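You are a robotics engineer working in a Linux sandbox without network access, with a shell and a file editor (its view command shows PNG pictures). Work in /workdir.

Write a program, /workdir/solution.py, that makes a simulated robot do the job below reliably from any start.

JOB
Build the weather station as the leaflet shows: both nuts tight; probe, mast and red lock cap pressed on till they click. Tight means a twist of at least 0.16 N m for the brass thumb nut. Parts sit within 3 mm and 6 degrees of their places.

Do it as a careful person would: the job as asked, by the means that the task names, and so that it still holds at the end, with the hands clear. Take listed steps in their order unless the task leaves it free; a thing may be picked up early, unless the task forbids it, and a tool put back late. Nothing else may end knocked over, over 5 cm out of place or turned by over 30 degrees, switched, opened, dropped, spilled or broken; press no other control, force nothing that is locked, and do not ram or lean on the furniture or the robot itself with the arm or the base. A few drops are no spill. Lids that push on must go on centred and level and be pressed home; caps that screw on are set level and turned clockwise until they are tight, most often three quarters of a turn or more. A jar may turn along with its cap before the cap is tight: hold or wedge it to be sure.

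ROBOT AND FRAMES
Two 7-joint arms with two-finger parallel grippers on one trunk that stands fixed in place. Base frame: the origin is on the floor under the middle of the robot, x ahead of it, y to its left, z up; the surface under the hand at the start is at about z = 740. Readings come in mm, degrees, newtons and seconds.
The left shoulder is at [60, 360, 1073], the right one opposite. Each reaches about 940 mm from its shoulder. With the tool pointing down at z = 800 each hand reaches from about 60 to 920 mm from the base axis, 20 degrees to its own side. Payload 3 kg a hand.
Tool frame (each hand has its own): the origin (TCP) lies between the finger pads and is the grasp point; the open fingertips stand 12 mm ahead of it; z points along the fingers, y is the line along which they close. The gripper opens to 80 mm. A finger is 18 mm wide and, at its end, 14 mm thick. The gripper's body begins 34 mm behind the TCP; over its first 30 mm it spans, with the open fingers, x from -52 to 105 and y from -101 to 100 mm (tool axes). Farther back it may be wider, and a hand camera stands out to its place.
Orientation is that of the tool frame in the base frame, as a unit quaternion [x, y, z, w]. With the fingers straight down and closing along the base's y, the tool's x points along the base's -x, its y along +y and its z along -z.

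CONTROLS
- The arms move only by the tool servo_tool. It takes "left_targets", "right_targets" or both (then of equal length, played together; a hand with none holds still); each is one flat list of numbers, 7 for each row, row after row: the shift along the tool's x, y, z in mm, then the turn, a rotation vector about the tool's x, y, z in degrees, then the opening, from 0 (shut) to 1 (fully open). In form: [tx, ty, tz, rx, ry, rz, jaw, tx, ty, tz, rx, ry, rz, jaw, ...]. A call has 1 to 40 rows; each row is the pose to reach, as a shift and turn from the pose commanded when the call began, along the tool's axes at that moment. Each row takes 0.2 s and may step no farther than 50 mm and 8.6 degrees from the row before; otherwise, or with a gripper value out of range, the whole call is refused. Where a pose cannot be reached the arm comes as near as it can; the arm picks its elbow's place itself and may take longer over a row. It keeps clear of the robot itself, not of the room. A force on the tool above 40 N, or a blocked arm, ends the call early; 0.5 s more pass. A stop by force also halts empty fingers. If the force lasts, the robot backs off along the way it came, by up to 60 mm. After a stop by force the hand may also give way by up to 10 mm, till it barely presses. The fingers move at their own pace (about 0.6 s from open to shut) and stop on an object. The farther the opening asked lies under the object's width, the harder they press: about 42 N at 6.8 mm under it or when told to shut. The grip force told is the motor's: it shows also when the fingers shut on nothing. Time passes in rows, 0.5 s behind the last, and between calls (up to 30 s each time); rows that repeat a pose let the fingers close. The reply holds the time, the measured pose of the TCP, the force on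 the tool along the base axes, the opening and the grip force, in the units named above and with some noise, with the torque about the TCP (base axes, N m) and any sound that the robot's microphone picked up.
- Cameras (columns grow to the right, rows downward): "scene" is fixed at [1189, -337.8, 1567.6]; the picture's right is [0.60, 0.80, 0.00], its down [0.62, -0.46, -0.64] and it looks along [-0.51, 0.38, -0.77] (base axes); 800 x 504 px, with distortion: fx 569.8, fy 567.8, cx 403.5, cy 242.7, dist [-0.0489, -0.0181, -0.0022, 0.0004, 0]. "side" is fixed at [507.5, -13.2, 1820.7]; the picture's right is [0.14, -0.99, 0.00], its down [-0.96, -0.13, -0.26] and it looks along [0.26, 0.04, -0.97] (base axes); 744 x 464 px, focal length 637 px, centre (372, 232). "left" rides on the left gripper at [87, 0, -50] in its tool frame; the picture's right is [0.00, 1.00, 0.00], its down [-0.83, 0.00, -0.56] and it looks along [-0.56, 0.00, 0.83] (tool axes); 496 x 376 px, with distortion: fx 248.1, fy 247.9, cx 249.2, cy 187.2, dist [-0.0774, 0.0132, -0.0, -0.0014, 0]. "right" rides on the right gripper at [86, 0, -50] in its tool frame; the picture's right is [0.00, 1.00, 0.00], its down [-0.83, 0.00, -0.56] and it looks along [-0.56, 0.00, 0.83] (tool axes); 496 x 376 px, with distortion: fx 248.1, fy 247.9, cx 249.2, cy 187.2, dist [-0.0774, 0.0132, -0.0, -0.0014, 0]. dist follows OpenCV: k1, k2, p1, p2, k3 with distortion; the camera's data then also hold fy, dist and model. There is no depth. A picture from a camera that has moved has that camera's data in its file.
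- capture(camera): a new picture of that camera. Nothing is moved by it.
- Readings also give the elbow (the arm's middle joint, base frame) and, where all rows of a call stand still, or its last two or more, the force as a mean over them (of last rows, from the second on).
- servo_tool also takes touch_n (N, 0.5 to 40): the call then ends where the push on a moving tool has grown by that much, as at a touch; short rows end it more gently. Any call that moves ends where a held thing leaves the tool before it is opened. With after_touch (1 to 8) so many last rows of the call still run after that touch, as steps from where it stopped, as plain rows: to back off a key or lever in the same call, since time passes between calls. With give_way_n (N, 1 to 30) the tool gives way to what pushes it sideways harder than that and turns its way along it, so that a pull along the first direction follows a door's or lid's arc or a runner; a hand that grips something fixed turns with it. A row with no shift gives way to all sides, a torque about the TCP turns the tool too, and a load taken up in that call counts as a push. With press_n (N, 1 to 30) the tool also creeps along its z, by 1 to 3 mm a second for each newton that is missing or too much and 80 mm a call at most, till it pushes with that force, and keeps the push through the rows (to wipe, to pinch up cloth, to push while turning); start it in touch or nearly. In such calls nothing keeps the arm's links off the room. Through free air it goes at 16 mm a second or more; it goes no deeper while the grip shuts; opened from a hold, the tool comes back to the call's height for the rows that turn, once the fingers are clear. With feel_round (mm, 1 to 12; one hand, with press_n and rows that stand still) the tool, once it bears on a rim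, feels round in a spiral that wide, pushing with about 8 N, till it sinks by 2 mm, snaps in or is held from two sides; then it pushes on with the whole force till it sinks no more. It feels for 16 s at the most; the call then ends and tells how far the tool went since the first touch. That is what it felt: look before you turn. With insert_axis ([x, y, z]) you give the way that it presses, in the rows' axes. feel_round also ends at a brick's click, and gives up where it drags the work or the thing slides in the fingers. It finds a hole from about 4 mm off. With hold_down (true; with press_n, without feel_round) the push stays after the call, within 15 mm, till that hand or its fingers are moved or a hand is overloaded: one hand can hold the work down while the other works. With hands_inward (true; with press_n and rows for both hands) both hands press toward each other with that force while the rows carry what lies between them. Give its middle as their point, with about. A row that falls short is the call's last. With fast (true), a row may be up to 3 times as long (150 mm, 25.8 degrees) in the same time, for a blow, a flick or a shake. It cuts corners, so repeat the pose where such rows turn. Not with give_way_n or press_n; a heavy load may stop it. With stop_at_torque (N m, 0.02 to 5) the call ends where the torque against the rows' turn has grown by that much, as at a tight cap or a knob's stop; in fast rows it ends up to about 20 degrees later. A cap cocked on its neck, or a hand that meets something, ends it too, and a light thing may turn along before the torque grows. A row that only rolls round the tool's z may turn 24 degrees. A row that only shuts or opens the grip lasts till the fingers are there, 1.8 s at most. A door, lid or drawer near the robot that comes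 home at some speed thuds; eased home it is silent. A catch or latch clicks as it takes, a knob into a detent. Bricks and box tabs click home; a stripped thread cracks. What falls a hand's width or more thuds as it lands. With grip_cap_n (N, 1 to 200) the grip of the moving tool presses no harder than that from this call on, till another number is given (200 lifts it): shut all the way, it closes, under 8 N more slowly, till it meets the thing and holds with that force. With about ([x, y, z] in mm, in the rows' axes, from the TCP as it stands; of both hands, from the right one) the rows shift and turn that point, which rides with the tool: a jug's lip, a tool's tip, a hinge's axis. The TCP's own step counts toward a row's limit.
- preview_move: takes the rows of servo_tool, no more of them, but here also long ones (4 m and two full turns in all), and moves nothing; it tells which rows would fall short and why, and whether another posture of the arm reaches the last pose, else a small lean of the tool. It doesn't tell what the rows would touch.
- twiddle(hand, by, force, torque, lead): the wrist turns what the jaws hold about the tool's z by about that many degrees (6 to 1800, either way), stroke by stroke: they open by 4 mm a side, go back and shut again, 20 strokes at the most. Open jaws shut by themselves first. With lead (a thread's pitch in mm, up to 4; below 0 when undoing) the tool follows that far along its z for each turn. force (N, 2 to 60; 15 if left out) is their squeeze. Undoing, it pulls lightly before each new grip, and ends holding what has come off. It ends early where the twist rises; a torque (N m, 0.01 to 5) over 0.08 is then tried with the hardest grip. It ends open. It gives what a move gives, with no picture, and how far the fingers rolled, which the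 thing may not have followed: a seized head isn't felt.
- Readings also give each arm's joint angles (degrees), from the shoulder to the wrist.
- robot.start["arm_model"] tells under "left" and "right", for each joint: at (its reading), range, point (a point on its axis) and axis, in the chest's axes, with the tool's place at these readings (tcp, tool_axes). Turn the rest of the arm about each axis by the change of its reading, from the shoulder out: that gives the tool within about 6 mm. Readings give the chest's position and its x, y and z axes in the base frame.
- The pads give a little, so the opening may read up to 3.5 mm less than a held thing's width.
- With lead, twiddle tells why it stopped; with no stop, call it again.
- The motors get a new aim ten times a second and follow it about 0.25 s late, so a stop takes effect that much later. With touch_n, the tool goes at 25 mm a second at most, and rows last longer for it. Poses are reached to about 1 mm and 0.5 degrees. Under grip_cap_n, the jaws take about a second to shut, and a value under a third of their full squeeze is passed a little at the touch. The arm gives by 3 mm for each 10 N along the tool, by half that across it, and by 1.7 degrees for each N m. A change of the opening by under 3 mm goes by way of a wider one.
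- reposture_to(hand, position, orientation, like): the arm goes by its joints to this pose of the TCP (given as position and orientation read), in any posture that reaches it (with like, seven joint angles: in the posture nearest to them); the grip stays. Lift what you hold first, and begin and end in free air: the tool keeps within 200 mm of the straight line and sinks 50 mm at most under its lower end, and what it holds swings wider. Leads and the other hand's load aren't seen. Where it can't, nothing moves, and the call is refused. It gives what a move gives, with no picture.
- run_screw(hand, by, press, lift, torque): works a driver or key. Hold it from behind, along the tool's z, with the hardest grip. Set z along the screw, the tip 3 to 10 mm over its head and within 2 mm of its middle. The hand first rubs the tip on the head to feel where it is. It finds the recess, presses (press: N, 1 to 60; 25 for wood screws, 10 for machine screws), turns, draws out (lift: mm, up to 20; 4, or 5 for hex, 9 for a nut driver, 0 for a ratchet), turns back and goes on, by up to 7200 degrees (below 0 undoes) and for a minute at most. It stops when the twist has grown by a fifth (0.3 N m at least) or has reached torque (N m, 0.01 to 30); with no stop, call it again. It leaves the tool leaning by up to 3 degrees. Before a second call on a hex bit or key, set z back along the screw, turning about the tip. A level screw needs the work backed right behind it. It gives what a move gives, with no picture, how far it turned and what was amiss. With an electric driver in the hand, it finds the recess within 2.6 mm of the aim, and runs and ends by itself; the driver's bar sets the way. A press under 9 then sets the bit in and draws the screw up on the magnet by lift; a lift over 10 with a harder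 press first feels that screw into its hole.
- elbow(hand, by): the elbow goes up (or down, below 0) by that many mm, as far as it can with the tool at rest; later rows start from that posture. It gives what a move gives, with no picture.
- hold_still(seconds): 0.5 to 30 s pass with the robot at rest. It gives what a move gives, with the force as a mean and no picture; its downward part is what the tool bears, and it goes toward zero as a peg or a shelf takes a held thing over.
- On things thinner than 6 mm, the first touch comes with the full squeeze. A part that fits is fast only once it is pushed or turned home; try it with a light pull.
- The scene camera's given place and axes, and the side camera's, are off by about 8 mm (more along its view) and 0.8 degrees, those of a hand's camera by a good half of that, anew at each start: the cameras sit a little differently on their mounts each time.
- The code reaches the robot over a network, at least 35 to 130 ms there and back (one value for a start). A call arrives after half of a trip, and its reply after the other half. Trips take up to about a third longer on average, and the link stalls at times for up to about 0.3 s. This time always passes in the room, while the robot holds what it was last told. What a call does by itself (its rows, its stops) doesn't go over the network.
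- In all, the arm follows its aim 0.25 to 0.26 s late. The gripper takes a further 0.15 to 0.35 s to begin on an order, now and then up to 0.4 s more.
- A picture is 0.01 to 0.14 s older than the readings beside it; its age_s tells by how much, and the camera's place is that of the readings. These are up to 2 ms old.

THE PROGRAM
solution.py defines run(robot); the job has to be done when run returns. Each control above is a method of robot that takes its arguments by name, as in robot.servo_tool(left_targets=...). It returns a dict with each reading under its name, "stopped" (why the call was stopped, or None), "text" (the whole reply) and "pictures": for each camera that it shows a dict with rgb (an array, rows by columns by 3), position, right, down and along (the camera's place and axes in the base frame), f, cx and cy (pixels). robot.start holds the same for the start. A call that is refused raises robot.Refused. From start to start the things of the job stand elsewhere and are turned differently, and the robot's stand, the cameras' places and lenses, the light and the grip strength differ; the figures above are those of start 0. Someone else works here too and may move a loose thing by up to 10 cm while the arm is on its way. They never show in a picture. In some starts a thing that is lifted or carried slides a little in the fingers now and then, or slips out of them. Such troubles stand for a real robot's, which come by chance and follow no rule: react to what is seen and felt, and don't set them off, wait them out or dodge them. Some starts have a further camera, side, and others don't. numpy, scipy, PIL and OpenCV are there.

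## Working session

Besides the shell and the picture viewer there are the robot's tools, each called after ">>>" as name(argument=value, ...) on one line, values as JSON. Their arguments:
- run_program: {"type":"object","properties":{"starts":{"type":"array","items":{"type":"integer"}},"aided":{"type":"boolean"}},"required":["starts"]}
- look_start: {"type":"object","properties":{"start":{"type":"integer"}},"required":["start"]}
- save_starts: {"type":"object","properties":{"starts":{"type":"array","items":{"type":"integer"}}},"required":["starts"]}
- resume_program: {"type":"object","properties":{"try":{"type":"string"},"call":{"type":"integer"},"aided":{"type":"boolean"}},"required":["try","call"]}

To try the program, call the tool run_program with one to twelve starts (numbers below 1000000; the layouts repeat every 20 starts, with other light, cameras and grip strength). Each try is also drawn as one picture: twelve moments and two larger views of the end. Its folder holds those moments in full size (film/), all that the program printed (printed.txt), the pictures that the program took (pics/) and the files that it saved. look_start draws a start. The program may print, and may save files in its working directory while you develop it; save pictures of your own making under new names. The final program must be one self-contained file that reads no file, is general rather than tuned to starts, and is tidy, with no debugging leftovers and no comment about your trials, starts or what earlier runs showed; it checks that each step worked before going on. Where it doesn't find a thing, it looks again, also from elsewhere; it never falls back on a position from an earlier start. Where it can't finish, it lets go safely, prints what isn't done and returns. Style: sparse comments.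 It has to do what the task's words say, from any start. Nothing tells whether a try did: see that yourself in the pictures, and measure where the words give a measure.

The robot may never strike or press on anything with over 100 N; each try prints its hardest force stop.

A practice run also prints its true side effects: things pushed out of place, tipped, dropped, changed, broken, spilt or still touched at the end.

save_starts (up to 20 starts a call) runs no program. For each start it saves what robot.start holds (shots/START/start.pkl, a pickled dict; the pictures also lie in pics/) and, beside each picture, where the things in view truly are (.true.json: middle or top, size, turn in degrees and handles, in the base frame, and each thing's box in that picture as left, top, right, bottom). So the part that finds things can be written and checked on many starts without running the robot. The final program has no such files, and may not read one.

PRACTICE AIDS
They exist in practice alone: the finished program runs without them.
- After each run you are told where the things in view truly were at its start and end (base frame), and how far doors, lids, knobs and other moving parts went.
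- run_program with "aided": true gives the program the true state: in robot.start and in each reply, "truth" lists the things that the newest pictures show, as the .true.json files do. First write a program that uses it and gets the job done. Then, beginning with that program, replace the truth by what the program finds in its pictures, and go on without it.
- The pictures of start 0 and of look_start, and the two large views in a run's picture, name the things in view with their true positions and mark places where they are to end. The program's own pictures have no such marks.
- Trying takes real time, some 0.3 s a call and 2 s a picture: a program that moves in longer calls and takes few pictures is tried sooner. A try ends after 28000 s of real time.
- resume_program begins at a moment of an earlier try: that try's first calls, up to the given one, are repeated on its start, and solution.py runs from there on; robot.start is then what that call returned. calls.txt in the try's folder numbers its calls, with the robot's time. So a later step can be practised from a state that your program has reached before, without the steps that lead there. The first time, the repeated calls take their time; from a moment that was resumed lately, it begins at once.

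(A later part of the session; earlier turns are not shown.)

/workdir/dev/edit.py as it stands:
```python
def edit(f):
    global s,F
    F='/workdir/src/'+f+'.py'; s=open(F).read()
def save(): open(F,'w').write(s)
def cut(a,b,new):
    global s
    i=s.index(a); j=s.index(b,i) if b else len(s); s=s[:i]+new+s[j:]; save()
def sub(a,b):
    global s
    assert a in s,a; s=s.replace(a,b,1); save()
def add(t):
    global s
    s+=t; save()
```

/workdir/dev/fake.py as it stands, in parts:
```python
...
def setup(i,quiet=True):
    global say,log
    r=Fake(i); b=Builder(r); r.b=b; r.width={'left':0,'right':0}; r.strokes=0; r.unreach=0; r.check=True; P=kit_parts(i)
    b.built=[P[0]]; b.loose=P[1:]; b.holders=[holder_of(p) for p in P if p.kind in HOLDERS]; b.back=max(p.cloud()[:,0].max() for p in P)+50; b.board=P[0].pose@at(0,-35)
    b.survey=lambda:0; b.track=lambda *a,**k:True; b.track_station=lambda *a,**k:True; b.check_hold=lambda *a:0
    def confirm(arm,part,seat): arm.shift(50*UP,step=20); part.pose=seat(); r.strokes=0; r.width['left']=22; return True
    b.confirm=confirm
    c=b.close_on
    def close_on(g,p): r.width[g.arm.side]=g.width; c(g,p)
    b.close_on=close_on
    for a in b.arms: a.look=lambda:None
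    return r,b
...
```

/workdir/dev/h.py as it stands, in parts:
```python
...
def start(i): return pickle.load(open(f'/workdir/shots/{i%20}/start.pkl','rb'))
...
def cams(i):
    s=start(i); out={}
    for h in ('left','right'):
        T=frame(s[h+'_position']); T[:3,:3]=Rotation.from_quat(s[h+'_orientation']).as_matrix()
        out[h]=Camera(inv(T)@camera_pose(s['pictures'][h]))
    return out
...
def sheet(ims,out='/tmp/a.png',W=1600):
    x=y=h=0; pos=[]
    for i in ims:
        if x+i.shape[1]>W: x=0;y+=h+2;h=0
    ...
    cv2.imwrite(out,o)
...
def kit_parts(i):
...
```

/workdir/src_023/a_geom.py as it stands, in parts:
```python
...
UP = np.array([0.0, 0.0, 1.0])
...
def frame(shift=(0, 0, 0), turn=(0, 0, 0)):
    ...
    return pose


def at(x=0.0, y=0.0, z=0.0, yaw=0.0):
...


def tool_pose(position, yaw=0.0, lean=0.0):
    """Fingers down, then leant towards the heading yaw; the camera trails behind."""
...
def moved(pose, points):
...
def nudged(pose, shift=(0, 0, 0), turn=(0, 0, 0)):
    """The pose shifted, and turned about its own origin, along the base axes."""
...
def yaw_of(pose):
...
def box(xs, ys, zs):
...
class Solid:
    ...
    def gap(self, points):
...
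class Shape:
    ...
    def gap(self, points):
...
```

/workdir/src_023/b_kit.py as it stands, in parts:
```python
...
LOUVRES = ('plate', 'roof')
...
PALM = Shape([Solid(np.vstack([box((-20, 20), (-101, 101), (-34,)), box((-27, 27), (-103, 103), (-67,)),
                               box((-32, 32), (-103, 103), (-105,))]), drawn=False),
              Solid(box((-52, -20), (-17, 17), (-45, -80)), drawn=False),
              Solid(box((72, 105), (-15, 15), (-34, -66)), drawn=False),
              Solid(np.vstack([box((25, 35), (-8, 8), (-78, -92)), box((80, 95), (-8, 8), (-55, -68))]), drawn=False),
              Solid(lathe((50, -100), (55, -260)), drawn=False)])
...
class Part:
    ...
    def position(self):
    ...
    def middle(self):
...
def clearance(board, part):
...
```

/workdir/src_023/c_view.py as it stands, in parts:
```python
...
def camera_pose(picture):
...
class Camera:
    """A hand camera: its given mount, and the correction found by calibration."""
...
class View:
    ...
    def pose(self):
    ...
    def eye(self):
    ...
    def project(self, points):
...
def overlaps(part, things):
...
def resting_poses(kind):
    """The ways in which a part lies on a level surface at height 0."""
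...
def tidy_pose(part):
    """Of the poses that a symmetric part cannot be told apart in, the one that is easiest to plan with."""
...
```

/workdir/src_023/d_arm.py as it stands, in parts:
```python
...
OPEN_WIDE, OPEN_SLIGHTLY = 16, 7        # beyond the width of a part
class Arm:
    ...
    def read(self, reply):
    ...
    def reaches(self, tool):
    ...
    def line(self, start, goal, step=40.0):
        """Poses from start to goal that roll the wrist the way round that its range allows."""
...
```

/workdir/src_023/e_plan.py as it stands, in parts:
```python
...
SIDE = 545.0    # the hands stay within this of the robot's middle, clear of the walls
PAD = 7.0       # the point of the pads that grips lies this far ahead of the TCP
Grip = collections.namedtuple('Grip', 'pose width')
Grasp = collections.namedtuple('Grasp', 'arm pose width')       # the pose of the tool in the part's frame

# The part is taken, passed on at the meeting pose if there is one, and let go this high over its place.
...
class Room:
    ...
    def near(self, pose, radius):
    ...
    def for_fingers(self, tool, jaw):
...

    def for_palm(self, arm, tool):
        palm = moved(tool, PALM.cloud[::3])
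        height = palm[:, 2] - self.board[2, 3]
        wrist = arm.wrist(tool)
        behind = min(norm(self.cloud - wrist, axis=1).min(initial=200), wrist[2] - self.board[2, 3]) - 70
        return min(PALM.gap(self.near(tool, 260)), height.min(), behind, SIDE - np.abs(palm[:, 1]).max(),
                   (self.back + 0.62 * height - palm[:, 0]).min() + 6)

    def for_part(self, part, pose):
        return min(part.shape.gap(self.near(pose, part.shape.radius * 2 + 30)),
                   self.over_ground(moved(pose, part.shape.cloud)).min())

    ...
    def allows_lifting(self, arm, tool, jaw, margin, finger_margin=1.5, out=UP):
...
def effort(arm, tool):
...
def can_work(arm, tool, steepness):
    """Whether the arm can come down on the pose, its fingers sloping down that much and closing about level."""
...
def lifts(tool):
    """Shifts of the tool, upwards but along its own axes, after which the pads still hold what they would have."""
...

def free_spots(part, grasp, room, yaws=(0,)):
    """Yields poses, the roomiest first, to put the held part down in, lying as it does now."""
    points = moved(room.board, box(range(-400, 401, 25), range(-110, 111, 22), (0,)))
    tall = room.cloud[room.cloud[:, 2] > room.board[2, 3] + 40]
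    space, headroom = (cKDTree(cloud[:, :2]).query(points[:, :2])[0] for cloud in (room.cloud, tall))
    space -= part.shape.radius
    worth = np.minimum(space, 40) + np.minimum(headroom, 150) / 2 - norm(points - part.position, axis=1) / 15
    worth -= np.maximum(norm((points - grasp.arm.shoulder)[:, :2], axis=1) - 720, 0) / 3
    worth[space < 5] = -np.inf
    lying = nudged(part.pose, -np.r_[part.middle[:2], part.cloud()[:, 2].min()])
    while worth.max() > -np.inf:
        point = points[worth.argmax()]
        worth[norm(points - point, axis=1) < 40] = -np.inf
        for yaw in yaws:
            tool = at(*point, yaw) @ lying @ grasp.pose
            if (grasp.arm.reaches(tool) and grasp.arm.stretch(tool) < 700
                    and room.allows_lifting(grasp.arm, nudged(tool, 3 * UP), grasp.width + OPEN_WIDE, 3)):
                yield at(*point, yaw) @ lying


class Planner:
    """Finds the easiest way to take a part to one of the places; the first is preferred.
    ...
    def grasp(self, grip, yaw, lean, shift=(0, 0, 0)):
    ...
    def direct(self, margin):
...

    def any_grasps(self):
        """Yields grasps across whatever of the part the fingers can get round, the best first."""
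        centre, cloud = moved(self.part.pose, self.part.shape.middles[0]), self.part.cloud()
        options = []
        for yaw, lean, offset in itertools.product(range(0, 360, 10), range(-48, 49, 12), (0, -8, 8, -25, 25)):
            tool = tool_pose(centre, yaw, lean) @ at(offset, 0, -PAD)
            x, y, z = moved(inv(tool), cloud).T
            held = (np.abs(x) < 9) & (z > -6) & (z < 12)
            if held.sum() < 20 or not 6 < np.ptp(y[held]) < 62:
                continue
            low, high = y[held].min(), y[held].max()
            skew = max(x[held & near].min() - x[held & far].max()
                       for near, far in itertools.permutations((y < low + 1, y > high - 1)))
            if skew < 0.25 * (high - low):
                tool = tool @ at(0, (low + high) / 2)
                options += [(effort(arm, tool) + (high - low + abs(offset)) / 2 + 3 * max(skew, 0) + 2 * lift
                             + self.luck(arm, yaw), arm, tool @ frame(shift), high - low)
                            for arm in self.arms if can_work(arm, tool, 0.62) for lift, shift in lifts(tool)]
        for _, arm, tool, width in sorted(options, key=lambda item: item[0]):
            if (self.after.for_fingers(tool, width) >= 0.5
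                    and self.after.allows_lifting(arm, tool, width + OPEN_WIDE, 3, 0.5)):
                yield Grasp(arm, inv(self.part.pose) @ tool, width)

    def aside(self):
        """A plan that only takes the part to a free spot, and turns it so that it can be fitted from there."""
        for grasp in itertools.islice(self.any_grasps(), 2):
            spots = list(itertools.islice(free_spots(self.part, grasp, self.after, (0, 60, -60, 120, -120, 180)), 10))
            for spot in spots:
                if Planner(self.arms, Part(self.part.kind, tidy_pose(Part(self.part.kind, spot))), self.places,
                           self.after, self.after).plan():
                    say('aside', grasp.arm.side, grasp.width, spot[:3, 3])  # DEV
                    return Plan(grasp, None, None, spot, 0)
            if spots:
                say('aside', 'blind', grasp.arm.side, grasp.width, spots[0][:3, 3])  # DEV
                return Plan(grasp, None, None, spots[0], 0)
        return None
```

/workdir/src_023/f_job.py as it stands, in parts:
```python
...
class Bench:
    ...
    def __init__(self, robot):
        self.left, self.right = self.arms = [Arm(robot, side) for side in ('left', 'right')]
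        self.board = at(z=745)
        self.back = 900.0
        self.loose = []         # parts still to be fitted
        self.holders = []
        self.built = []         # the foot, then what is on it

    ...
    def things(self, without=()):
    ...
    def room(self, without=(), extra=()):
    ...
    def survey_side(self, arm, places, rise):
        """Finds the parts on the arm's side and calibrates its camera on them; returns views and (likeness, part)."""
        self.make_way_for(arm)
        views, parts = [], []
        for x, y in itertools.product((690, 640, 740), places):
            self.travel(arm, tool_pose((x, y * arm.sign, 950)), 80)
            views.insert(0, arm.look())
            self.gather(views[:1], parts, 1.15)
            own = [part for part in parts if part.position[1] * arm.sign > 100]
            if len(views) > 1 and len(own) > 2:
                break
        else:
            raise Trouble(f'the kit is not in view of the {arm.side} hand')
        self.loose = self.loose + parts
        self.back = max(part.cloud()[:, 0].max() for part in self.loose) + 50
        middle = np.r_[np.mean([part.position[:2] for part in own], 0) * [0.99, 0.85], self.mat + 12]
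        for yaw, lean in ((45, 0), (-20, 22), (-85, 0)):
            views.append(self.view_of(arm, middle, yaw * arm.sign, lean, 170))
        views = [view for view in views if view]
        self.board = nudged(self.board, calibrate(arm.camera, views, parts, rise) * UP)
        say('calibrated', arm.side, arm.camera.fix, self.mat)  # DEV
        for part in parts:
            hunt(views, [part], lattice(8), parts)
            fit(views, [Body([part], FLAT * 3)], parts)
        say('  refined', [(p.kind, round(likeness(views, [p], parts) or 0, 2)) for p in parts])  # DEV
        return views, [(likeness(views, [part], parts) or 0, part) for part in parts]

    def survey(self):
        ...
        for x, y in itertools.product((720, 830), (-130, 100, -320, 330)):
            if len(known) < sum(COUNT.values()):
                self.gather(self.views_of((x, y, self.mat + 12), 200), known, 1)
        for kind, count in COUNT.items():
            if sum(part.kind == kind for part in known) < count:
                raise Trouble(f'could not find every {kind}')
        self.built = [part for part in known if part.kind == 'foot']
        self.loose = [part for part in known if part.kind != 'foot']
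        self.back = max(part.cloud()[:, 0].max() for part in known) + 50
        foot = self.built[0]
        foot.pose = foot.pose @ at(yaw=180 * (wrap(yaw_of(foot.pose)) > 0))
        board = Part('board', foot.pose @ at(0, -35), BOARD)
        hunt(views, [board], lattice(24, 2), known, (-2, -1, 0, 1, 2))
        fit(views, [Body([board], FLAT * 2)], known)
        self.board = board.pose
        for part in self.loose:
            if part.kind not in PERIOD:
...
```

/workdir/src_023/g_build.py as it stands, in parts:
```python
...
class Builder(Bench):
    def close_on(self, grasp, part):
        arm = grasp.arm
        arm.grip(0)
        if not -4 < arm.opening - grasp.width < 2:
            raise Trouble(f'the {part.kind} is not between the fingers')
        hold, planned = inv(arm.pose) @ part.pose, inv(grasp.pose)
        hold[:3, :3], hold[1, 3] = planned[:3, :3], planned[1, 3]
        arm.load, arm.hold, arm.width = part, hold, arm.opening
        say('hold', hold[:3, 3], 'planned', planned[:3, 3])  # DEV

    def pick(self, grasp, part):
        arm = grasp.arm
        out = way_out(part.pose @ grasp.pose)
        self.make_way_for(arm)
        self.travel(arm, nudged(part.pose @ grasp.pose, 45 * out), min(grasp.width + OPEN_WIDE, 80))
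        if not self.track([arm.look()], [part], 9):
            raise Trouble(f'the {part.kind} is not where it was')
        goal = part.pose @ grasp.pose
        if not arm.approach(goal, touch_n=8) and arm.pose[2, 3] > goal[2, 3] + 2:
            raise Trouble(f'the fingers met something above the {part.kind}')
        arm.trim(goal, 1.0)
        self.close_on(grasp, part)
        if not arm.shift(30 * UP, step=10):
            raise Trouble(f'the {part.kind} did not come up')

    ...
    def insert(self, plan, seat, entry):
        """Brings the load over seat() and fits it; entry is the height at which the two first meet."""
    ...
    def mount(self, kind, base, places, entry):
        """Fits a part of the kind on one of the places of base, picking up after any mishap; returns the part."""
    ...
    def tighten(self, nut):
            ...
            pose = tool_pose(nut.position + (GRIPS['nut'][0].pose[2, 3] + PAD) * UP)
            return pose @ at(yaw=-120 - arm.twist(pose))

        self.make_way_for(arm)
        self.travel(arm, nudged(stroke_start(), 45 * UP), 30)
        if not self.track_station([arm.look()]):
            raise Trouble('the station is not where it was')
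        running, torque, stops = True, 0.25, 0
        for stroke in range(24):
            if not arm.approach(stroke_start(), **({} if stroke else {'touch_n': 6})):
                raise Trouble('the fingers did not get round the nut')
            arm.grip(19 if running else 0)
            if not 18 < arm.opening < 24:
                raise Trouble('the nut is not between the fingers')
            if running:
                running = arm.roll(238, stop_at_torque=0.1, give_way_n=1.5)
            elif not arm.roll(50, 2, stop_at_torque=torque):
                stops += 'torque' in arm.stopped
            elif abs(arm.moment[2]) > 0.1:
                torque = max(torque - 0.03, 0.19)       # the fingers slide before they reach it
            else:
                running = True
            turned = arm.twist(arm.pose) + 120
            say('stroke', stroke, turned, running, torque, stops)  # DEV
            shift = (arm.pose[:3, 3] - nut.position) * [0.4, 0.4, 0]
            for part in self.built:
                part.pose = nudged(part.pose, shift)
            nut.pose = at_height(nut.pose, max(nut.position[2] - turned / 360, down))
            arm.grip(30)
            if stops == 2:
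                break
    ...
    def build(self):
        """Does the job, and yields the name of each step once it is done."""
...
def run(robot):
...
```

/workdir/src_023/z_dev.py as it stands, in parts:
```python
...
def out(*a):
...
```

```bash
cd /workdir; cat > /tmp/e.py <<'E'
exec(open('/workdir/dev/edit.py').read())
edit('g_build')
sub('''            elif abs(arm.moment[2]) > 0.1:
                torque = max(torque - 0.03, 0.19)       # the fingers slide before they reach it
            else:
                running = True
''','''            else:       # the fingers slid before they reached the torque, or the nut is not down yet
                torque, running = max(torque - 0.03, 0.175), abs(arm.moment[2]) < 0.06
''')
sub("for stroke in range(24):","for stroke in range(30):")
E
python3 /tmp/e.py; cat dev/t17.py; cat dev/x_drops.py; sed -n 1,40p dev/drops.py
```

```text
from fake import *
import h
msgs=[]
h.say=lambda *a: msgs.append(' '.join(f'{x:.0f}' if isinstance(x,float) else str(x) for x in a)) if a[0] in('direct','TROUBLE','handover','aside') else 0
h.hunt=h.fit=h.likeness=lambda *a,**k:0
kinds=sys.argv[1].split(','); N=int(sys.argv[2]); rng=np.random.default_rng(int(sys.argv[3]) if len(sys.argv)>3 else 0)
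r,b=setup(0); r.check=False
class V: pose=np.eye(4)
for a in b.arms: a.look=lambda:V
b.search=lambda *a:0
mount=b.mount; done=set()
def test(kind,base,places,entry):
    if kind in kinds and kind not in done:
        done.add(kind)
        part=min((p for p in b.loose if p.kind==kind),key=lambda p:norm(p.position-base.position)); home=part.pose
        others=[p for p in b.loose if p.kind==kind and p is not part]
        for p in others: b.loose.remove(p); b.holders.append(p)
        for n in range(N):
            rests=resting_poses(kind); k=n%len(rests)
            while True:
                s=rng.uniform(); xy=(home[:2,3]*s+b.built[0].position[:2]*(1-s))+rng.normal(0,45,2)
                part.pose=at(*xy,749,rng.uniform(0,360))@rests[k]; part.pose=tidy_pose(part)
                if not overlaps(part,b.things([part])) and b.room([part]).for_part(part,nudged(part.pose,.5*UP))>0.2 and xy[0]<890 and xy[0]>615: break
            t=time.time(); r.check=True; r.worst=(99,''); r.unreach=0; msgs.clear(); p0=part.middle
            try:
                mount(kind,base,places,entry); q=b.built.pop(); b.loose.append(q)
            except Stuck as e: msgs.append('STUCK '+str(e)); b.left.load=b.right.load=None
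            print(kind,k,p0[:2].round(),[m for i,m in enumerate(msgs) if i+1==len(msgs) or not msgs[i+1].startswith('aside')][:3],'worst',r.worst[0],r.worst[-1],'unreach',r.unreach,'cpu',round(time.time()-t),flush=True)
            r.check=False
        part.pose=home
        for p in others: b.loose.append(p); b.holders.remove(p)
        if done==set(kinds): sys.exit()
    return mount(kind,base,places,entry)
b.mount=test
for k in b.build(): pass

def _drops(self):
    import pickle
    self.survey(); self.draw_foot_near()
    foot = self.built[0]
    rng = np.random.default_rng(int(abs(self.left.robot.start['left_position'][0]) * 10))
    O = at(*foot.position, yaw_of(foot.pose))
    jobs = [('cup', at(z=186), 10)] * 3 + [('hub', at(z=174), 21), ('cap', at(z=187), 9), ('bearing', at(z=167), 28), ('mast', at(z=126), 10), ('probe', at(z=28), 12),
            ('nut', at(42, 0, 133), 6), ('nut', at(-42, 0, 133), 6)] + [('plate', at(z=98), 41)] * 4
    n = 0
    for kind, place, entry in jobs:
        part = min((p for p in self.loose if p.kind == kind), key=lambda p: norm(p.position - foot.position))
        say('\n=== plan', kind, part.position)
        try:
            plan = Planner(self.arms, part, [O @ place], self.room(), self.room([part])).direct(self.arms)
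            if not plan: raise Trouble('no plan')
            arm = plan.take.arm
            self.pick(plan.take, part)
            goal = nudged(plan.place, (entry + 22) * UP) @ inv(arm.hold)
            a = nudged(arm.aim, (max(goal[2, 3], 925) - arm.aim[2, 3]) * UP); b = nudged(goal, (a[2, 3] - goal[2, 3]) * UP)
            poses = arm.line(arm.aim, a, 30) + arm.line(a, b, 30)
            k = int(rng.integers(1, len(poses) - (0 if kind == 'plate' else 1)))
            rows = []
            for i, pose in enumerate(poses[:k + 3]):
                r = inv(arm.aim) @ pose
                rows += [*r[:3, 3], *turn_of(r), 0 if i < k - 2 else min(1, (plan.take.width + 25) / 80)]
            arm.read(arm.robot.servo_tool(**{arm.side + '_targets': rows})); arm.aim = poses[:k + 3][-1]; arm.jaw = 80
            spot = poses[k][:3, 3]
            arm.load = None; self.loose.remove(part)
            arm.rest_a_moment(2)
            first = len(KEPT) + 1
            for yaw in (0, -70, 50):
                self.view_of(arm, np.r_[spot[:2], self.mat], yaw * arm.sign, 0, 230)
            r = arm.robot.capture(camera='scene')
            pickle.dump(dict(kind=kind, spot=spot, pics=list(range(first, len(KEPT) + 1)), truth=arm.reply.get('truth'), scene=r.get('truth'), origin=part.pose), open(f'drop{n:02d}.pkl', 'wb')); n += 1
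            say('DROP', kind, spot)
        except Trouble as t:
            say('TROUBLE', t)
            for arm in self.arms:
                arm.load = None; arm.grip(60); arm.shift(40 * UP)
            if part in self.loose: self.loose.remove(part)
Builder.build = _drops
exec(open('/workdir/dev/h.py').read())
NAME={v[0]:k for k,v in KIND.items()}
def drops(pattern):
    for f in sorted(glob.glob(f'/workdir/runs/{pattern}/drop*.pkl')):
        d=pickle.load(open(f,'rb')); d['run']=f.split('/')[-2]; d['n']=int(f[-6:-4]); 
        T=list(d['scene'] or [])
        for n in d['pics']: T+=pickle.load(open(f"/workdir/runs/{d['run']}/state{n:03d}.pkl",'rb'))['truth'] or []
        U=[]
        for t in T:
            if not any(t['name']==u['name'] and norm(np.subtract(t['centre'],u['centre']))<3 for u in U): U.append(t)
        d['all']=U
        yield d
if __name__=='__main__':
  prev=[];run=None
  for d in drops(sys.argv[1]):
    if d['run']!=run: run=d['run']; prev=truth(int(run.split('start')[1])); print(run)
    new=[t for t in d['all'] if t['name']!='station foot' and not any(t['name']==u['name'] and norm(np.subtract(t['centre'],u['centre']))<4 and t['tilt']==u['tilt'] for u in prev)]
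    print(' ',d['n'],d['kind'],d['spot'].round(),[(KIND[t['name']][0],[int(c) for c in t['centre']],int(t['yaw']),t['tilt']) for t in new if t['name'] in KIND])
    prev=prev+new
```

```bash
cd /workdir; ls -d runs/*/drop00.pkl; cd dev; timeout 100 python3 drops.py '01[89]*' | cut -c1-170 | head -100
```

```text
runs/017_start3/drop00.pkl
runs/018_start0/drop00.pkl
runs/018_start4/drop00.pkl
runs/018_start7/drop00.pkl
runs/018_start9/drop00.pkl
018_start0
  0 cup [ 761. -263.  983.] [('cup', [809, -273, 756], -92, 90)]
  1 cup [ 846. -264.  955.] [('cup', [810, -274, 756], -92, 92), ('cup', [851, -286, 760], -33, 109)]
  2 cup [ 677. -264.  927.] [('cup', [724, -291, 756], -121, 90)]
  3 hub [ 760. -162.  876.] []
  4 cap [ 671. -111.  858.] []
  5 bearing [760.  13. 980.] [('bearing', [766, -43, 760], -166, 130)]
  6 mast [806. -71. 951.] [('mast', [802, -76, 758], -145, 90)]
  7 probe [798. -25. 925.] [('bearing', [766, -43, 760], -165, 131), ('probe', [815, -17, 757], 174, 91)]
  8 nut [705.  43. 925.] []
  9 nut [669.   2. 899.] []
  10 plate [759.  97. 925.] [('plate', [761, 151, 772], -88, 14), ('cup', [810, -274, 756], -92, 93)]
  11 plate [759.  41. 926.] [('plate', [777, 160, 765], -116, 8), ('plate', [831, 83, 760], -105, 162)]
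  12 plate [734.  88. 925.] [('plate', [710, 118, 769], -97, 26)]
  13 plate [756. 379. 925.] []
018_start4
  0 cup [ 756. -201.  982.] [('cup', [814, -280, 758], -82, 90), ('cup', [843, -289, 773], -89, 1)]
  1 cup [ 840. -262.  926.] [('cup', [918, -368, 747], 97, 90)]
  2 cup [ 670. -263.  984.] [('cup', [766, -490, 747], 80, 90)]
  3 hub [755.  12. 982.] [('hub', [745, -69, 764], -97, 22)]
  4 cap [711. -35. 993.] []
  5 mast [ 841. -151.  950.] []
  6 nut [718.  30. 925.] [('hub', [745, -69, 764], -97, 21), ('nut', [692, 50, 755], -90, 0)]
  7 nut [666.   4. 847.] [('nut', [669, 1, 759], -99, 44)]
  8 plate [756.  70. 925.] [('plate', [671, 123, 761], -176, 169)]
  9 plate [847. 214. 847.] []
  10 plate [667. 214. 846.] [('plate', [666, 216, 763], -90, 5), ('plate', [673, 127, 760], -172, 160)]
  11 plate [756. 238. 925.] [('plate', [756, 273, 757], -90, 0)]
018_start7
  0 cup [756.  15. 984.] [('cup', [816, -18, 758], -75, 90)]
  1 cup [779. -40. 984.] [('cup', [813, -87, 756], -99, 90)]
  2 cup [ 670. -262.  983.] [('cup', [757, -296, 756], 158, 90)]
  3 hub [ 755. -159.  849.] []
  4 cap [ 664. -110.  859.] []
  5 bearing [757.  -8. 980.] [('bearing', [779, -40, 760], 174, 90)]
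  6 mast [ 829. -127.  950.] [('mast', [792, -125, 758], 87, 90)]
  7 probe [798. -26. 925.] [('probe', [785, 81, 771], 168, 91)]
  8 nut [665.  75. 873.] []
  9 nut [720.  53. 925.] [('nut', [682, 19, 755], -87, 0)]
  10 plate [755. 186. 927.] []
  11 plate [844. 215. 899.] []
  12 plate [743.  69. 925.] [('plate', [680, 96, 762], -88, 161), ('nut', [664, 71, 755], -88, 0)]
  13 plate [756. 296. 925.] [('plate', [754, 355, 757], -90, 0)]
018_start9
  0 cup [ 754. -208.  983.] [('cup', [804, -323, 756], 79, 90)]
  1 cup [ 693. -179.  983.] [('cup', [709, -253, 758], -45, 90)]
  2 cup [ 802. -125.  983.] [('cup', [919, -204, 753], -109, 71)]
  3 hub [ 753. -160.  956.] [('hub', [755, -156, 755], -90, 0)]
  4 cap [741.  17. 993.] []
  5 bearing [756.  16. 980.] [('bearing', [757, -27, 766], -83, 0)]
  6 mast [777. -13. 952.] [('mast', [790, -42, 789], -76, 0)]
  7 probe [813. -50. 925.] [('probe', [814, 59, 763], -150, 64)]
  8 plate [832. 190. 925.] [('plate', [846, 209, 757], -90, 0)]
  9 plate [690. 166. 925.] []
  10 plate [755. 128. 925.] [('plate', [757, 157, 778], -86, 8)]
```

```bash
cd /workdir; cat > dev/t23.py <<'E'
from fake import *
import h
h.say=lambda *a:0
def scenes():
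    "room state before each kind's last part is fitted"
    f='/workdir/dev/scenes.pkl'
    if os.path.exists(f): return pickle.load(open(f,'rb'))
    r,b=setup(0); r.check=False; mount=b.mount; out=[]
    def rec(kind,base,places,entry):
        s=dict(kind=kind,built=[(p.kind,p.pose) for p in b.built],seats=[base.pose@p for p in places],entry=entry); before=[(p,p.pose) for p in b.loose]
        q=mount(kind,base,places,entry); s['home']=[T for p,T in before if p is q][0]; s['loose']=[(p.kind,T) for p,T in before if p is not q]; out.append(s); return q
    b.mount=rec
    for k in b.build(): pass
    pickle.dump(out,open(f,'wb')); return out
def load(s):
    r,b=setup(0); b.built=[Part(*x) for x in s['built']]; b.loose=[Part(*x) for x in s['loose']]
    return r,b
def sample(b,s,rng,sd=45):
    kind=s['kind']; rests=resting_poses(kind); k=rng.integers(len(rests)); part=Part(kind,np.eye(4))
    while True:
        u=rng.uniform(); xy=(s['home'][:2,3]*u+b.built[0].position[:2]*(1-u))+rng.normal(0,sd,2)
        part.pose=at(*xy,0,rng.uniform(0,360))@rests[k]; part.pose=nudged(part.pose,np.r_[xy-part.middle[:2],0])
        part.pose=nudged(part.pose,-clearance(b.board,part)*UP); part.pose=tidy_pose(part)
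        if not overlaps(part,b.things([part])) and b.room([part]).for_part(part,nudged(part.pose,.5*UP))>0.2 and xy[0]<915 and xy[0]>580: return k,part
if __name__=='__main__':
    S=scenes(); N=int(sys.argv[2]); fails=[]
    for i in map(int,sys.argv[1].split(',')):
        s=S[i]; r,b=load(s); rng=np.random.default_rng(i); t=time.time(); bad=[]
        for n in range(N):
            k,part=sample(b,s,rng); b.loose.append(part)
            P=Planner(b.arms,part,s['seats'],b.room(),b.room([part]))
            if not next(P.any_grasps(),None) and not P.direct(3): bad.append((int(k),*(part.middle[:2]-b.built[0].position[:2]).round().astype(int).tolist())); fails.append((i,part.pose))
            b.loose.remove(part)
        print(i,s['kind'],len(bad),'of',N,bad,round(time.time()-t),flush=True)
    pickle.dump(fails,open(f'/tmp/fails{sys.argv[1]}.pkl','wb'))
E
cd dev; timeout 200 python3 -c "
from t23 import *
print([(i,s['kind']) for i,s in enumerate(scenes())])"; (timeout 500 python3 t23.py 0,3,6,7,9 40 > /tmp/o1 &  timeout 500 python3 t23.py 10,11,12,14,15 40 > /tmp/o2; wait); cat /tmp/o1 /tmp/o2
```

```text
[(0, 'probe'), (1, 'plate'), (2, 'plate'), (3, 'plate'), (4, 'plate'), (5, 'plate'), (6, 'roof'), (7, 'nut'), (8, 'nut'), (9, 'mast'), (10, 'bearing'), (11, 'hub'), (12, 'cup'), (13, 'cup'), (14, 'cup'), (15, 'cap')]
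0 probe 21 of 40 [(0, 88, -43), (0, 64, -33), (0, 118, -11), (0, 157, -129), (0, 76, -63), (0, 107, -67), (0, 123, -117), (0, 96, -52), (0, 84, -152), (0, 81, -58), (0, 129, -76), (0, 88, -74), (0, 126, -84), (0, 68, -68), (0, 143, -157), (0, 116, -160), (0, 101, -78), (0, 51, -32), (0, 121, -60), (0, 138, -140), (0, 105, -93)] 107
3 plate 6 of 40 [(1, 70, 118), (1, 123, 54), (0, 132, 55), (0, 108, 100), (0, 157, 120), (1, 96, 52)] 35
6 roof 2 of 40 [(1, 133, 59), (1, 155, 349)] 26
7 nut 4 of 40 [(0, -54, 5), (2, 55, -19), (0, -58, 10), (0, 57, -18)] 219
10 bearing 10 of 40 [(1, 70, -9), (1, 59, -26), (0, 65, -18), (0, 4, -100), (1, 67, -68), (0, 5, -91), (1, -18, -83), (0, -54, -52), (1, 60, -58), (1, 67, -23)] 192
11 hub 2 of 40 [(0, 95, -9), (0, 121, -54)] 132
12 cup 1 of 40 [(1, 82, -85)] 76
```

```bash
cd /workdir; cat > /tmp/t.py <<'E'
exec(open('/workdir/dev/h.py').read())
ims=[]
for i in (0,4,9,13,18,7):
    s=start(i); P=kit_parts(i); board=P[0].pose@at(0,-35)
    for cam in ('scene',):
        p=s['pictures'][cam]; c=Camera(np.eye(4)); v=View(p,c,camera_pose(p),80)
        xs=np.arange(-560,560,2.); ys=np.arange(380,-260,-2.)
        g=np.stack(np.meshgrid(xs,ys),-1); pts=moved(board,np.c_[g.reshape(-1,2),np.full(g.shape[0]*g.shape[1],-9.)])
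        uv=v.project(pts).reshape(g.shape).astype(np.float32)
        im=cv2.remap(np.ascontiguousarray(p['rgb'][...,::-1]),uv[...,0],uv[...,1],cv2.INTER_LINEAR)
        for x in range(-500,501,100): cv2.line(im,((x+560)//2,0),((x+560)//2,8),(0,255,0),1); cv2.putText(im,str(x),((x+560)//2-12,20),0,.35,(0,255,0))
        for y in range(-200,301,100): cv2.line(im,(0,(380-y)//2),(8,(380-y)//2),(0,255,0),1); cv2.putText(im,str(y),(10,(380-y)//2+4),0,.35,(0,255,0))
        ims.append(im); print(i,board[:3,3],yaw_of(board))
sheet(ims,W=1700)
E
timeout 100 python3 /tmp/t.py
```

```text
0 [754.14  38.65 749.  ] -89.63556316107613
4 [750.  40. 749.] -89.99999999999999
9 [750.  40. 749.] -89.99999999999999
13 [750.  40. 749.] -89.99999999999999
18 [744.2   42.13 749.  ] -91.48204396463977
7 [750.  40. 749.] -89.99999999999999
```

View /tmp/a.png

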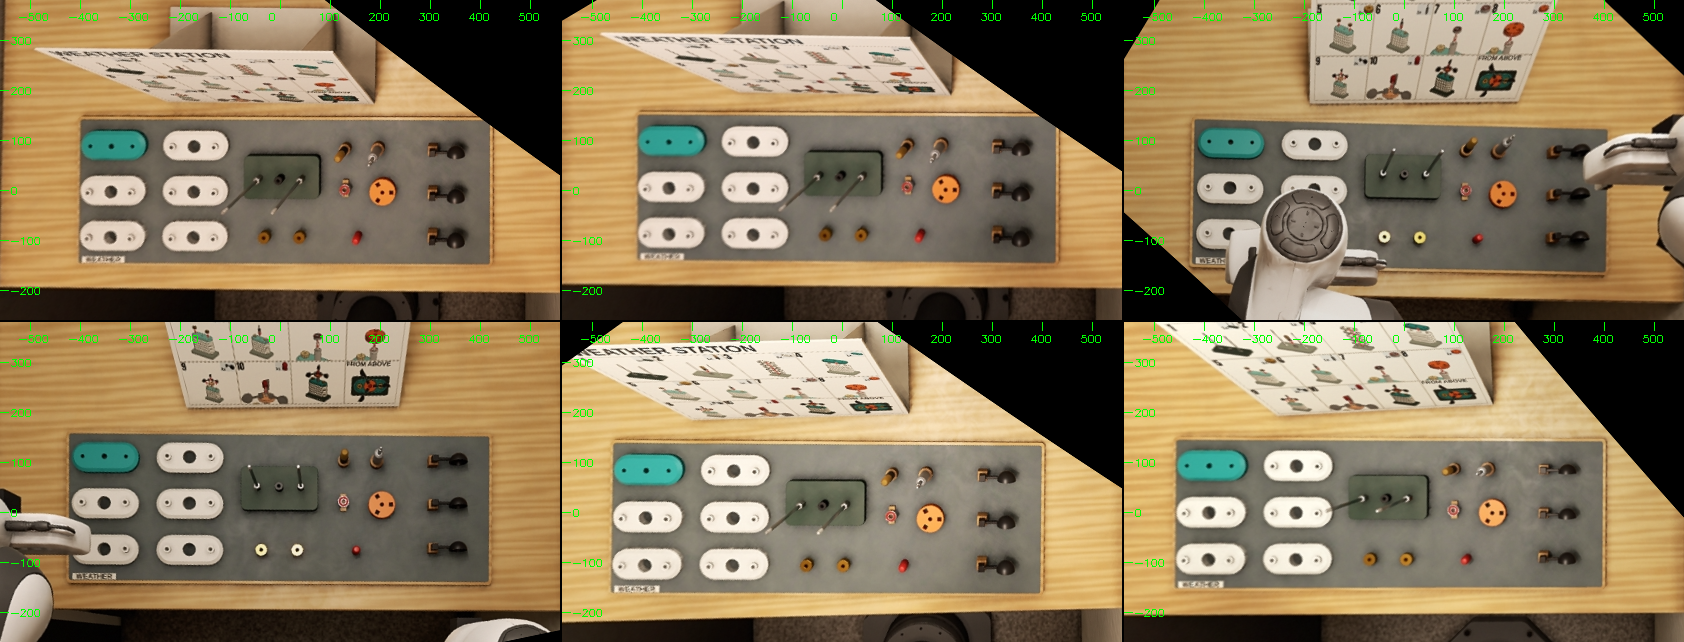

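```bash
cd /workdir; cat > /tmp/e.py <<'E'
exec(open('/workdir/dev/edit.py').read())
edit('e_plan')
sub('''Grasp = collections.namedtuple('Grasp', 'arm pose width')       # the pose of the tool in the part's frame
''','''
# The pose is the tool's in the part's frame; the fingers open by spare, and may shut by slack, beyond the width.
Grasp = collections.namedtuple('Grasp', 'arm pose width spare slack', defaults=(OPEN_WIDE, 4))
''')
cut("    def for_palm(","    def for_part(",'''    def for_palm(self, arm, tool):
        x, y, z = moved(tool, PALM.cloud[::3]).T
        height, wrist = z - self.board[2, 3], arm.wrist(tool)
        leaflet = np.maximum(self.back + 0.62 * height - x, np.abs(y - self.board[1, 3]) - 235)
        least = min(height.min(), wrist[2] - self.board[2, 3] - 70, SIDE - np.abs(y).max(), leaflet.min())
        if least < -2:
            return least
        return min(least, PALM.gap(self.near(tool, 260)), norm(self.near(at(*wrist), 110), axis=1).min(initial=110) - 70)

''')
cut("    def any_grasps(","    def aside(",'''    def any_grasps(self):
        """Yields grasps across whatever of the part the fingers can get round, the best first."""
        shape, cloud = self.part.shape, self.part.cloud()
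        centres = moved(self.part.pose, shape.middles[:1 if self.part.kind in LOUVRES else 3])
        offsets = (0, -20, 20, -36, 36) if self.part.kind in LOUVRES else (0, -4, 4, -8, 8)
        options = []
        for (i, centre), yaw, lean, bank in itertools.product(enumerate(centres), range(0, 360, 10),
                                                              range(-48, 49, 8), (0, -12, 12)):
            tool = tool_pose(centre, yaw, lean) @ frame(turn=(bank, 0, 0)) @ at(z=-PAD)
            for arm in (arm for arm in self.arms if can_work(arm, tool, 0.62)):
                cost = effort(arm, tool) + abs(bank) + 3 * i + self.luck(arm, yaw)
                for offset, (lift, shift) in itertools.product(offsets, lifts(tool)):
                    options.append((cost + abs(offset) / 2 + 2 * lift, arm, tool @ frame(np.add(shift, (offset, 0, 0)))))
        options.sort(key=lambda item: item[0])
        for spare, askew in ((OPEN_WIDE, False), (OPEN_WIDE, True), (OPEN_SLIGHTLY + 1, False)):
            for _, arm, tool in options:
                pinch = pinched(moved(inv(tool), cloud), askew)
                if pinch:
                    middle, width = pinch
                    tool = tool @ at(0, middle)
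                    if (self.after.for_fingers(tool, width) >= 0.5 and arm.reaches(tool)
                            and self.after.allows_lifting(arm, tool, width + spare, 2, 0.5)):
                        yield Grasp(arm, inv(self.part.pose) @ tool, width, spare, width - 4 if askew else 4)

''')
sub('''def free_spots(''','''def pinched(points, askew):
    """The middle and width by which the pads get hold of the points, given in the tool's frame, or None.

    Askew, they touch at opposite corners, and turn the part in line as they shut.
    """
    x, y, z = points.T
    held = (np.abs(x) < 9) & (z > -6) & (z < 12)
    if held.sum() < 15:
        return None
    low, high = y[held].min(), y[held].max()
    for beyond in ((np.abs(x - 10.5) < 1.5) & (np.abs(z - 3) < 9), (np.abs(x + 10.5) < 1.5) & (np.abs(z - 3) < 9),
                   (np.abs(x) < 9) & (np.abs(z - 13.5) < 1.5)):
        if y[beyond].min(initial=0) < low - 0.6 and y[beyond].max(initial=0) > high + 0.6:
            return None     # it would be squeezed out
    one, other = x[held & (y < low + 1)], x[held & (y > high - 1)]
    skew = max(one.min() - other.max(), other.min() - one.max())
    if 4.5 < high - low < (40 if askew else 64) and (skew > 0.25 * (high - low)) == askew:
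        return (low + high) / 2, high - low
    return None


def free_spots(''')
sub("nudged(tool, 3 * UP), grasp.width + OPEN_WIDE, 3)","nudged(tool, 3 * UP), grasp.width + grasp.spare, 2)")
edit('f_job')
sub("self.board = at(z=745)","self.board = at(0, 40, 745)")
s=s.replace("cloud()[:, 0].max() for part in self.loose) + 50","cloud()[:, 0].max() for part in self.loose) + 56").replace("cloud()[:, 0].max() for part in known) + 50","cloud()[:, 0].max() for part in known) + 60"); save()
edit('g_build')
sub("if not -4 < arm.opening - grasp.width < 2:","if not -grasp.slack < arm.opening - grasp.width < 2:")
sub("min(grasp.width + OPEN_WIDE, 80))","min(grasp.width + grasp.spare, 80))")
E
python3 /tmp/e.py; sed -i 's/for p in P)+50/for p in P)+60/' dev/fake.py; cd dev;  (timeout 560 python3 t23.py 0,3,7 24 > /tmp/o1 &  timeout 560 python3 t23.py 9,14,15 24 > /tmp/o2; wait); cat /tmp/o1 /tmp/o2
```

```text
(no output)
```

```bash
cd /workdir; cat > /tmp/e.py <<'E'
exec(open('/workdir/dev/edit.py').read())
edit('e_plan')
cut("    def any_grasps(","    def aside(",'''    def any_grasps(self):
        """Yields grasps across whatever of the part the fingers can get round, the best first."""
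        large, cloud = self.part.kind in LOUVRES, self.part.cloud()
        centres = moved(self.part.pose, self.part.shape.middles[:1 if large else 3])
        if large:
            centres = moved(self.part.pose, box((0, -20, 20, -36, 36), (0,), (6,)))
        options = []
        for (i, centre), yaw, lean, bank in itertools.product(enumerate(centres), range(0, 360, 10),
                                                              range(-45, 46, 9), (0, -12, 12)):
            tool = tool_pose(centre, yaw, lean) @ frame((0, 0, -PAD), (bank, 0, 0))
            options += [(effort(arm, tool) + abs(bank) + 3 * i + self.luck(arm, yaw), arm, tool)
                        for arm in self.arms if can_work(arm, tool, 0.62)]
        options.sort(key=lambda item: item[0])
        has_room = functools.cache(lambda i: self.after.for_palm(options[i][1], nudged(options[i][2], 4 * UP)) > -4)
        for spare, askew in ((OPEN_WIDE, False), (OPEN_WIDE, True), (OPEN_SLIGHTLY + 1, False)):
            for i, (_, arm, aim) in enumerate(options):
                points = moved(inv(aim), cloud)
                if not (pinched(points, askew) and has_room(i)):
                    continue
                for offset, (_, shift) in itertools.product((0, -4, 4, -8, 8), lifts(aim)[::2]):
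                    shift = np.add(shift, (offset, 0, 0))
                    middle, width = pinched(points - shift, askew) or (0, 0)
                    tool = aim @ frame(shift + [0, middle, 0])
                    if (width and arm.reaches(tool) and self.after.for_fingers(tool, width) >= 0.5
                            and self.after.allows_lifting(arm, tool, width + spare, 2, 0.5)):
                        yield Grasp(arm, inv(self.part.pose) @ tool, width, spare, width - 4 if askew else 4)
                        break

''')
sub("tool = tool_pose(centre, yaw, lean) @ frame((0, 0, -PAD), (bank, 0, 0))","tool = tool_pose(centre, yaw, lean) @ frame(turn=(bank, 0, 0)) @ at(z=-PAD)")
sub('''        centres = moved(self.part.pose, self.part.shape.middles[:1 if large else 3])
        if large:
            centres = moved(self.part.pose, box((0, -20, 20, -36, 36), (0,), (6,)))
''','''        centres = moved(self.part.pose, box((0, -20, 20, -36, 36), (0,), (6,)) if large else self.part.shape.middles[:3])
''')
E
python3 /tmp/e.py; cd dev; cat > /tmp/t.py <<'E'
import sys; sys.path.insert(0,'/workdir/dev')
from t23 import *
import cProfile,pstats
S=scenes(); s=S[0]; r,b=load(s); rng=np.random.default_rng(0)
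def go():
  for n in range(3):
    k,part=sample(b,s,rng); b.loose.append(part); t=time.time()
    P=Planner(b.arms,part,s['seats'],b.room(),b.room([part])); g=next(P.any_grasps(),None); print(part.middle,g and g[2:],time.time()-t,flush=True); b.loose.remove(part)
cProfile.run('go()','/tmp/p'); pstats.Stats('/tmp/p').sort_stats('cumtime').print_stats(22)
E
timeout 300 python3 /tmp/t.py | cut -c1-150
```

```text
[844.81  -3.82 756.66] (np.float64(14.344957001025364), 16, 4) 4.063446521759033
[747.92 -56.94 756.66] (np.float64(56.260983864866944), 16, 4) 2.4273502826690674
[ 822.56 -124.07  756.66] (np.float64(5.370351440110767), 16, 4) 1.5427734851837158
Tue Dec 22 02:10:36 2026    /tmp/p

         2621300 function calls (2621291 primitive calls) in 8.062 seconds

   Ordered by: cumulative time
   List reduced from 185 to 22 due to restriction <22>

   ncalls  tottime  percall  cumtime  percall filename:lineno(function)
        1    0.000    0.000    8.062    8.062 {built-in method builtins.exec}
        1    0.000    0.000    8.062    8.062 <string>:1(<module>)
        1    0.002    0.002    8.062    8.062 /tmp/t.py:5(go)
        6    0.169    0.028    8.025    1.338 /workdir/src/e_plan.py:283(any_grasps)
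        3    0.000    0.000    8.025    2.675 {built-in method builtins.next}
    21384    0.072    0.000    2.596    0.000 /workdir/src/e_plan.py:89(can_work)
    27375    0.178    0.000    2.377    0.000 /workdir/src/d_arm.py:64(reaches)
      535    0.055    0.000    1.946    0.004 /workdir/src/e_plan.py:57(for_palm)
      500    0.005    0.000    1.802    0.004 /workdir/src/e_plan.py:294(<lambda>)
    60892    0.395    0.000    1.468    0.000 /workdir/src/d_arm.py:53(wrist)
    79303    0.215    0.000    1.376    0.000 /workdir/src/d_arm.py:49(outward)
    50438    0.980    0.000    1.252    0.000 /workdir/src/a_geom.py:31(frame)
      998    0.496    0.000    1.165    0.001 /workdir/src/e_plan.py:45(near)
    21299    1.161    0.000    1.161    0.000 {method 'reduce' of 'numpy.ufunc' objects}
     5607    0.079    0.000    1.154    0.000 /workdir/src/e_plan.py:83(effort)
      758    0.309    0.000    1.125    0.001 /workdir/src/a_geom.py:200(gap)
   112330    0.302    0.000    1.120    0.000 /workdir/src/a_geom.py:74(unit)
    32982    0.081    0.000    1.040    0.000 /workdir/src/d_arm.py:56(stretch)
      381    0.010    0.000    0.694    0.002 /workdir/src/e_plan.py:51(for_fingers)
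    10692    0.105    0.000    0.663    0.000 /workdir/src/a_geom.py:42(tool_pose)
    22461    0.021    0.000    0.616    0.000 /workdir/src/a_geom.py:38(at)
```

```bash
cd /workdir; wc -l src/*.py; cat build.py; cat lg.sh; ls dev
```

```text
   207 src/a_geom.py
   144 src/b_kit.py
   484 src/c_view.py
   184 src/d_arm.py
   321 src/e_plan.py
   254 src/f_job.py
   380 src/g_build.py
    32 src/z_dev.py
  2006 total
import glob,sys,re
final=len(sys.argv)>1 and sys.argv[1]=='final'
s=''
for f in sorted(glob.glob('/workdir/src/*.py')):
    if final and 'z_dev' in f: continue
    s+=open(f).read()
if final: s=''.join(l for l in s.splitlines(True) if not l.rstrip().endswith('# DEV')).rstrip()+'\n'
compile(s,'solution.py','exec')
open('/workdir/solution.py','w').write(s); print(len(s.splitlines()),'lines')
#!/bin/bash
# lg.sh run [from-pattern-count] : log from the Nth plan on
awk -v n=${2:-1} -v m=${3:-999} '/=== plan/{c++} c>=n && c<=m' runs/$1/log.txt | grep -v "^  pic\|^$\|^hold" | sed "s,stops so far: [0-9]*. the hardest at [0-9]* N,," | cut -c1-${4:-200}
P0.pkl
X.pkl
base0.py
cal.pkl
cal1.pkl
cal12.pkl
cal13.pkl
cal14.pkl
cal16.pkl
cal19.pkl
cal5.pkl
cal8.pkl
ch.py
dimfit.py
drift.py
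drops.py
edit.py
el.py
exp1.py
exp2.py
exp3.py
exp4.py
exp5.py
exp6.py
exp7.py
exp8.py
fake.py
h.py
m1.py
m2.py
m3.py
meas.py
mounts.py
ov.py
scenes.pkl
t1.py
t10.py
t11.py
t12.py
t13.py
t14.py
t15.py
t16.py
t17.py
t2.py
t20.py
t21.py
t22.py
t23.py
t3.py
t4.py
t5.py
t6.py
t7.py
t8.py
t9.py
walls.py
x_drops.py
x_elbow.py
x_nut.py
```

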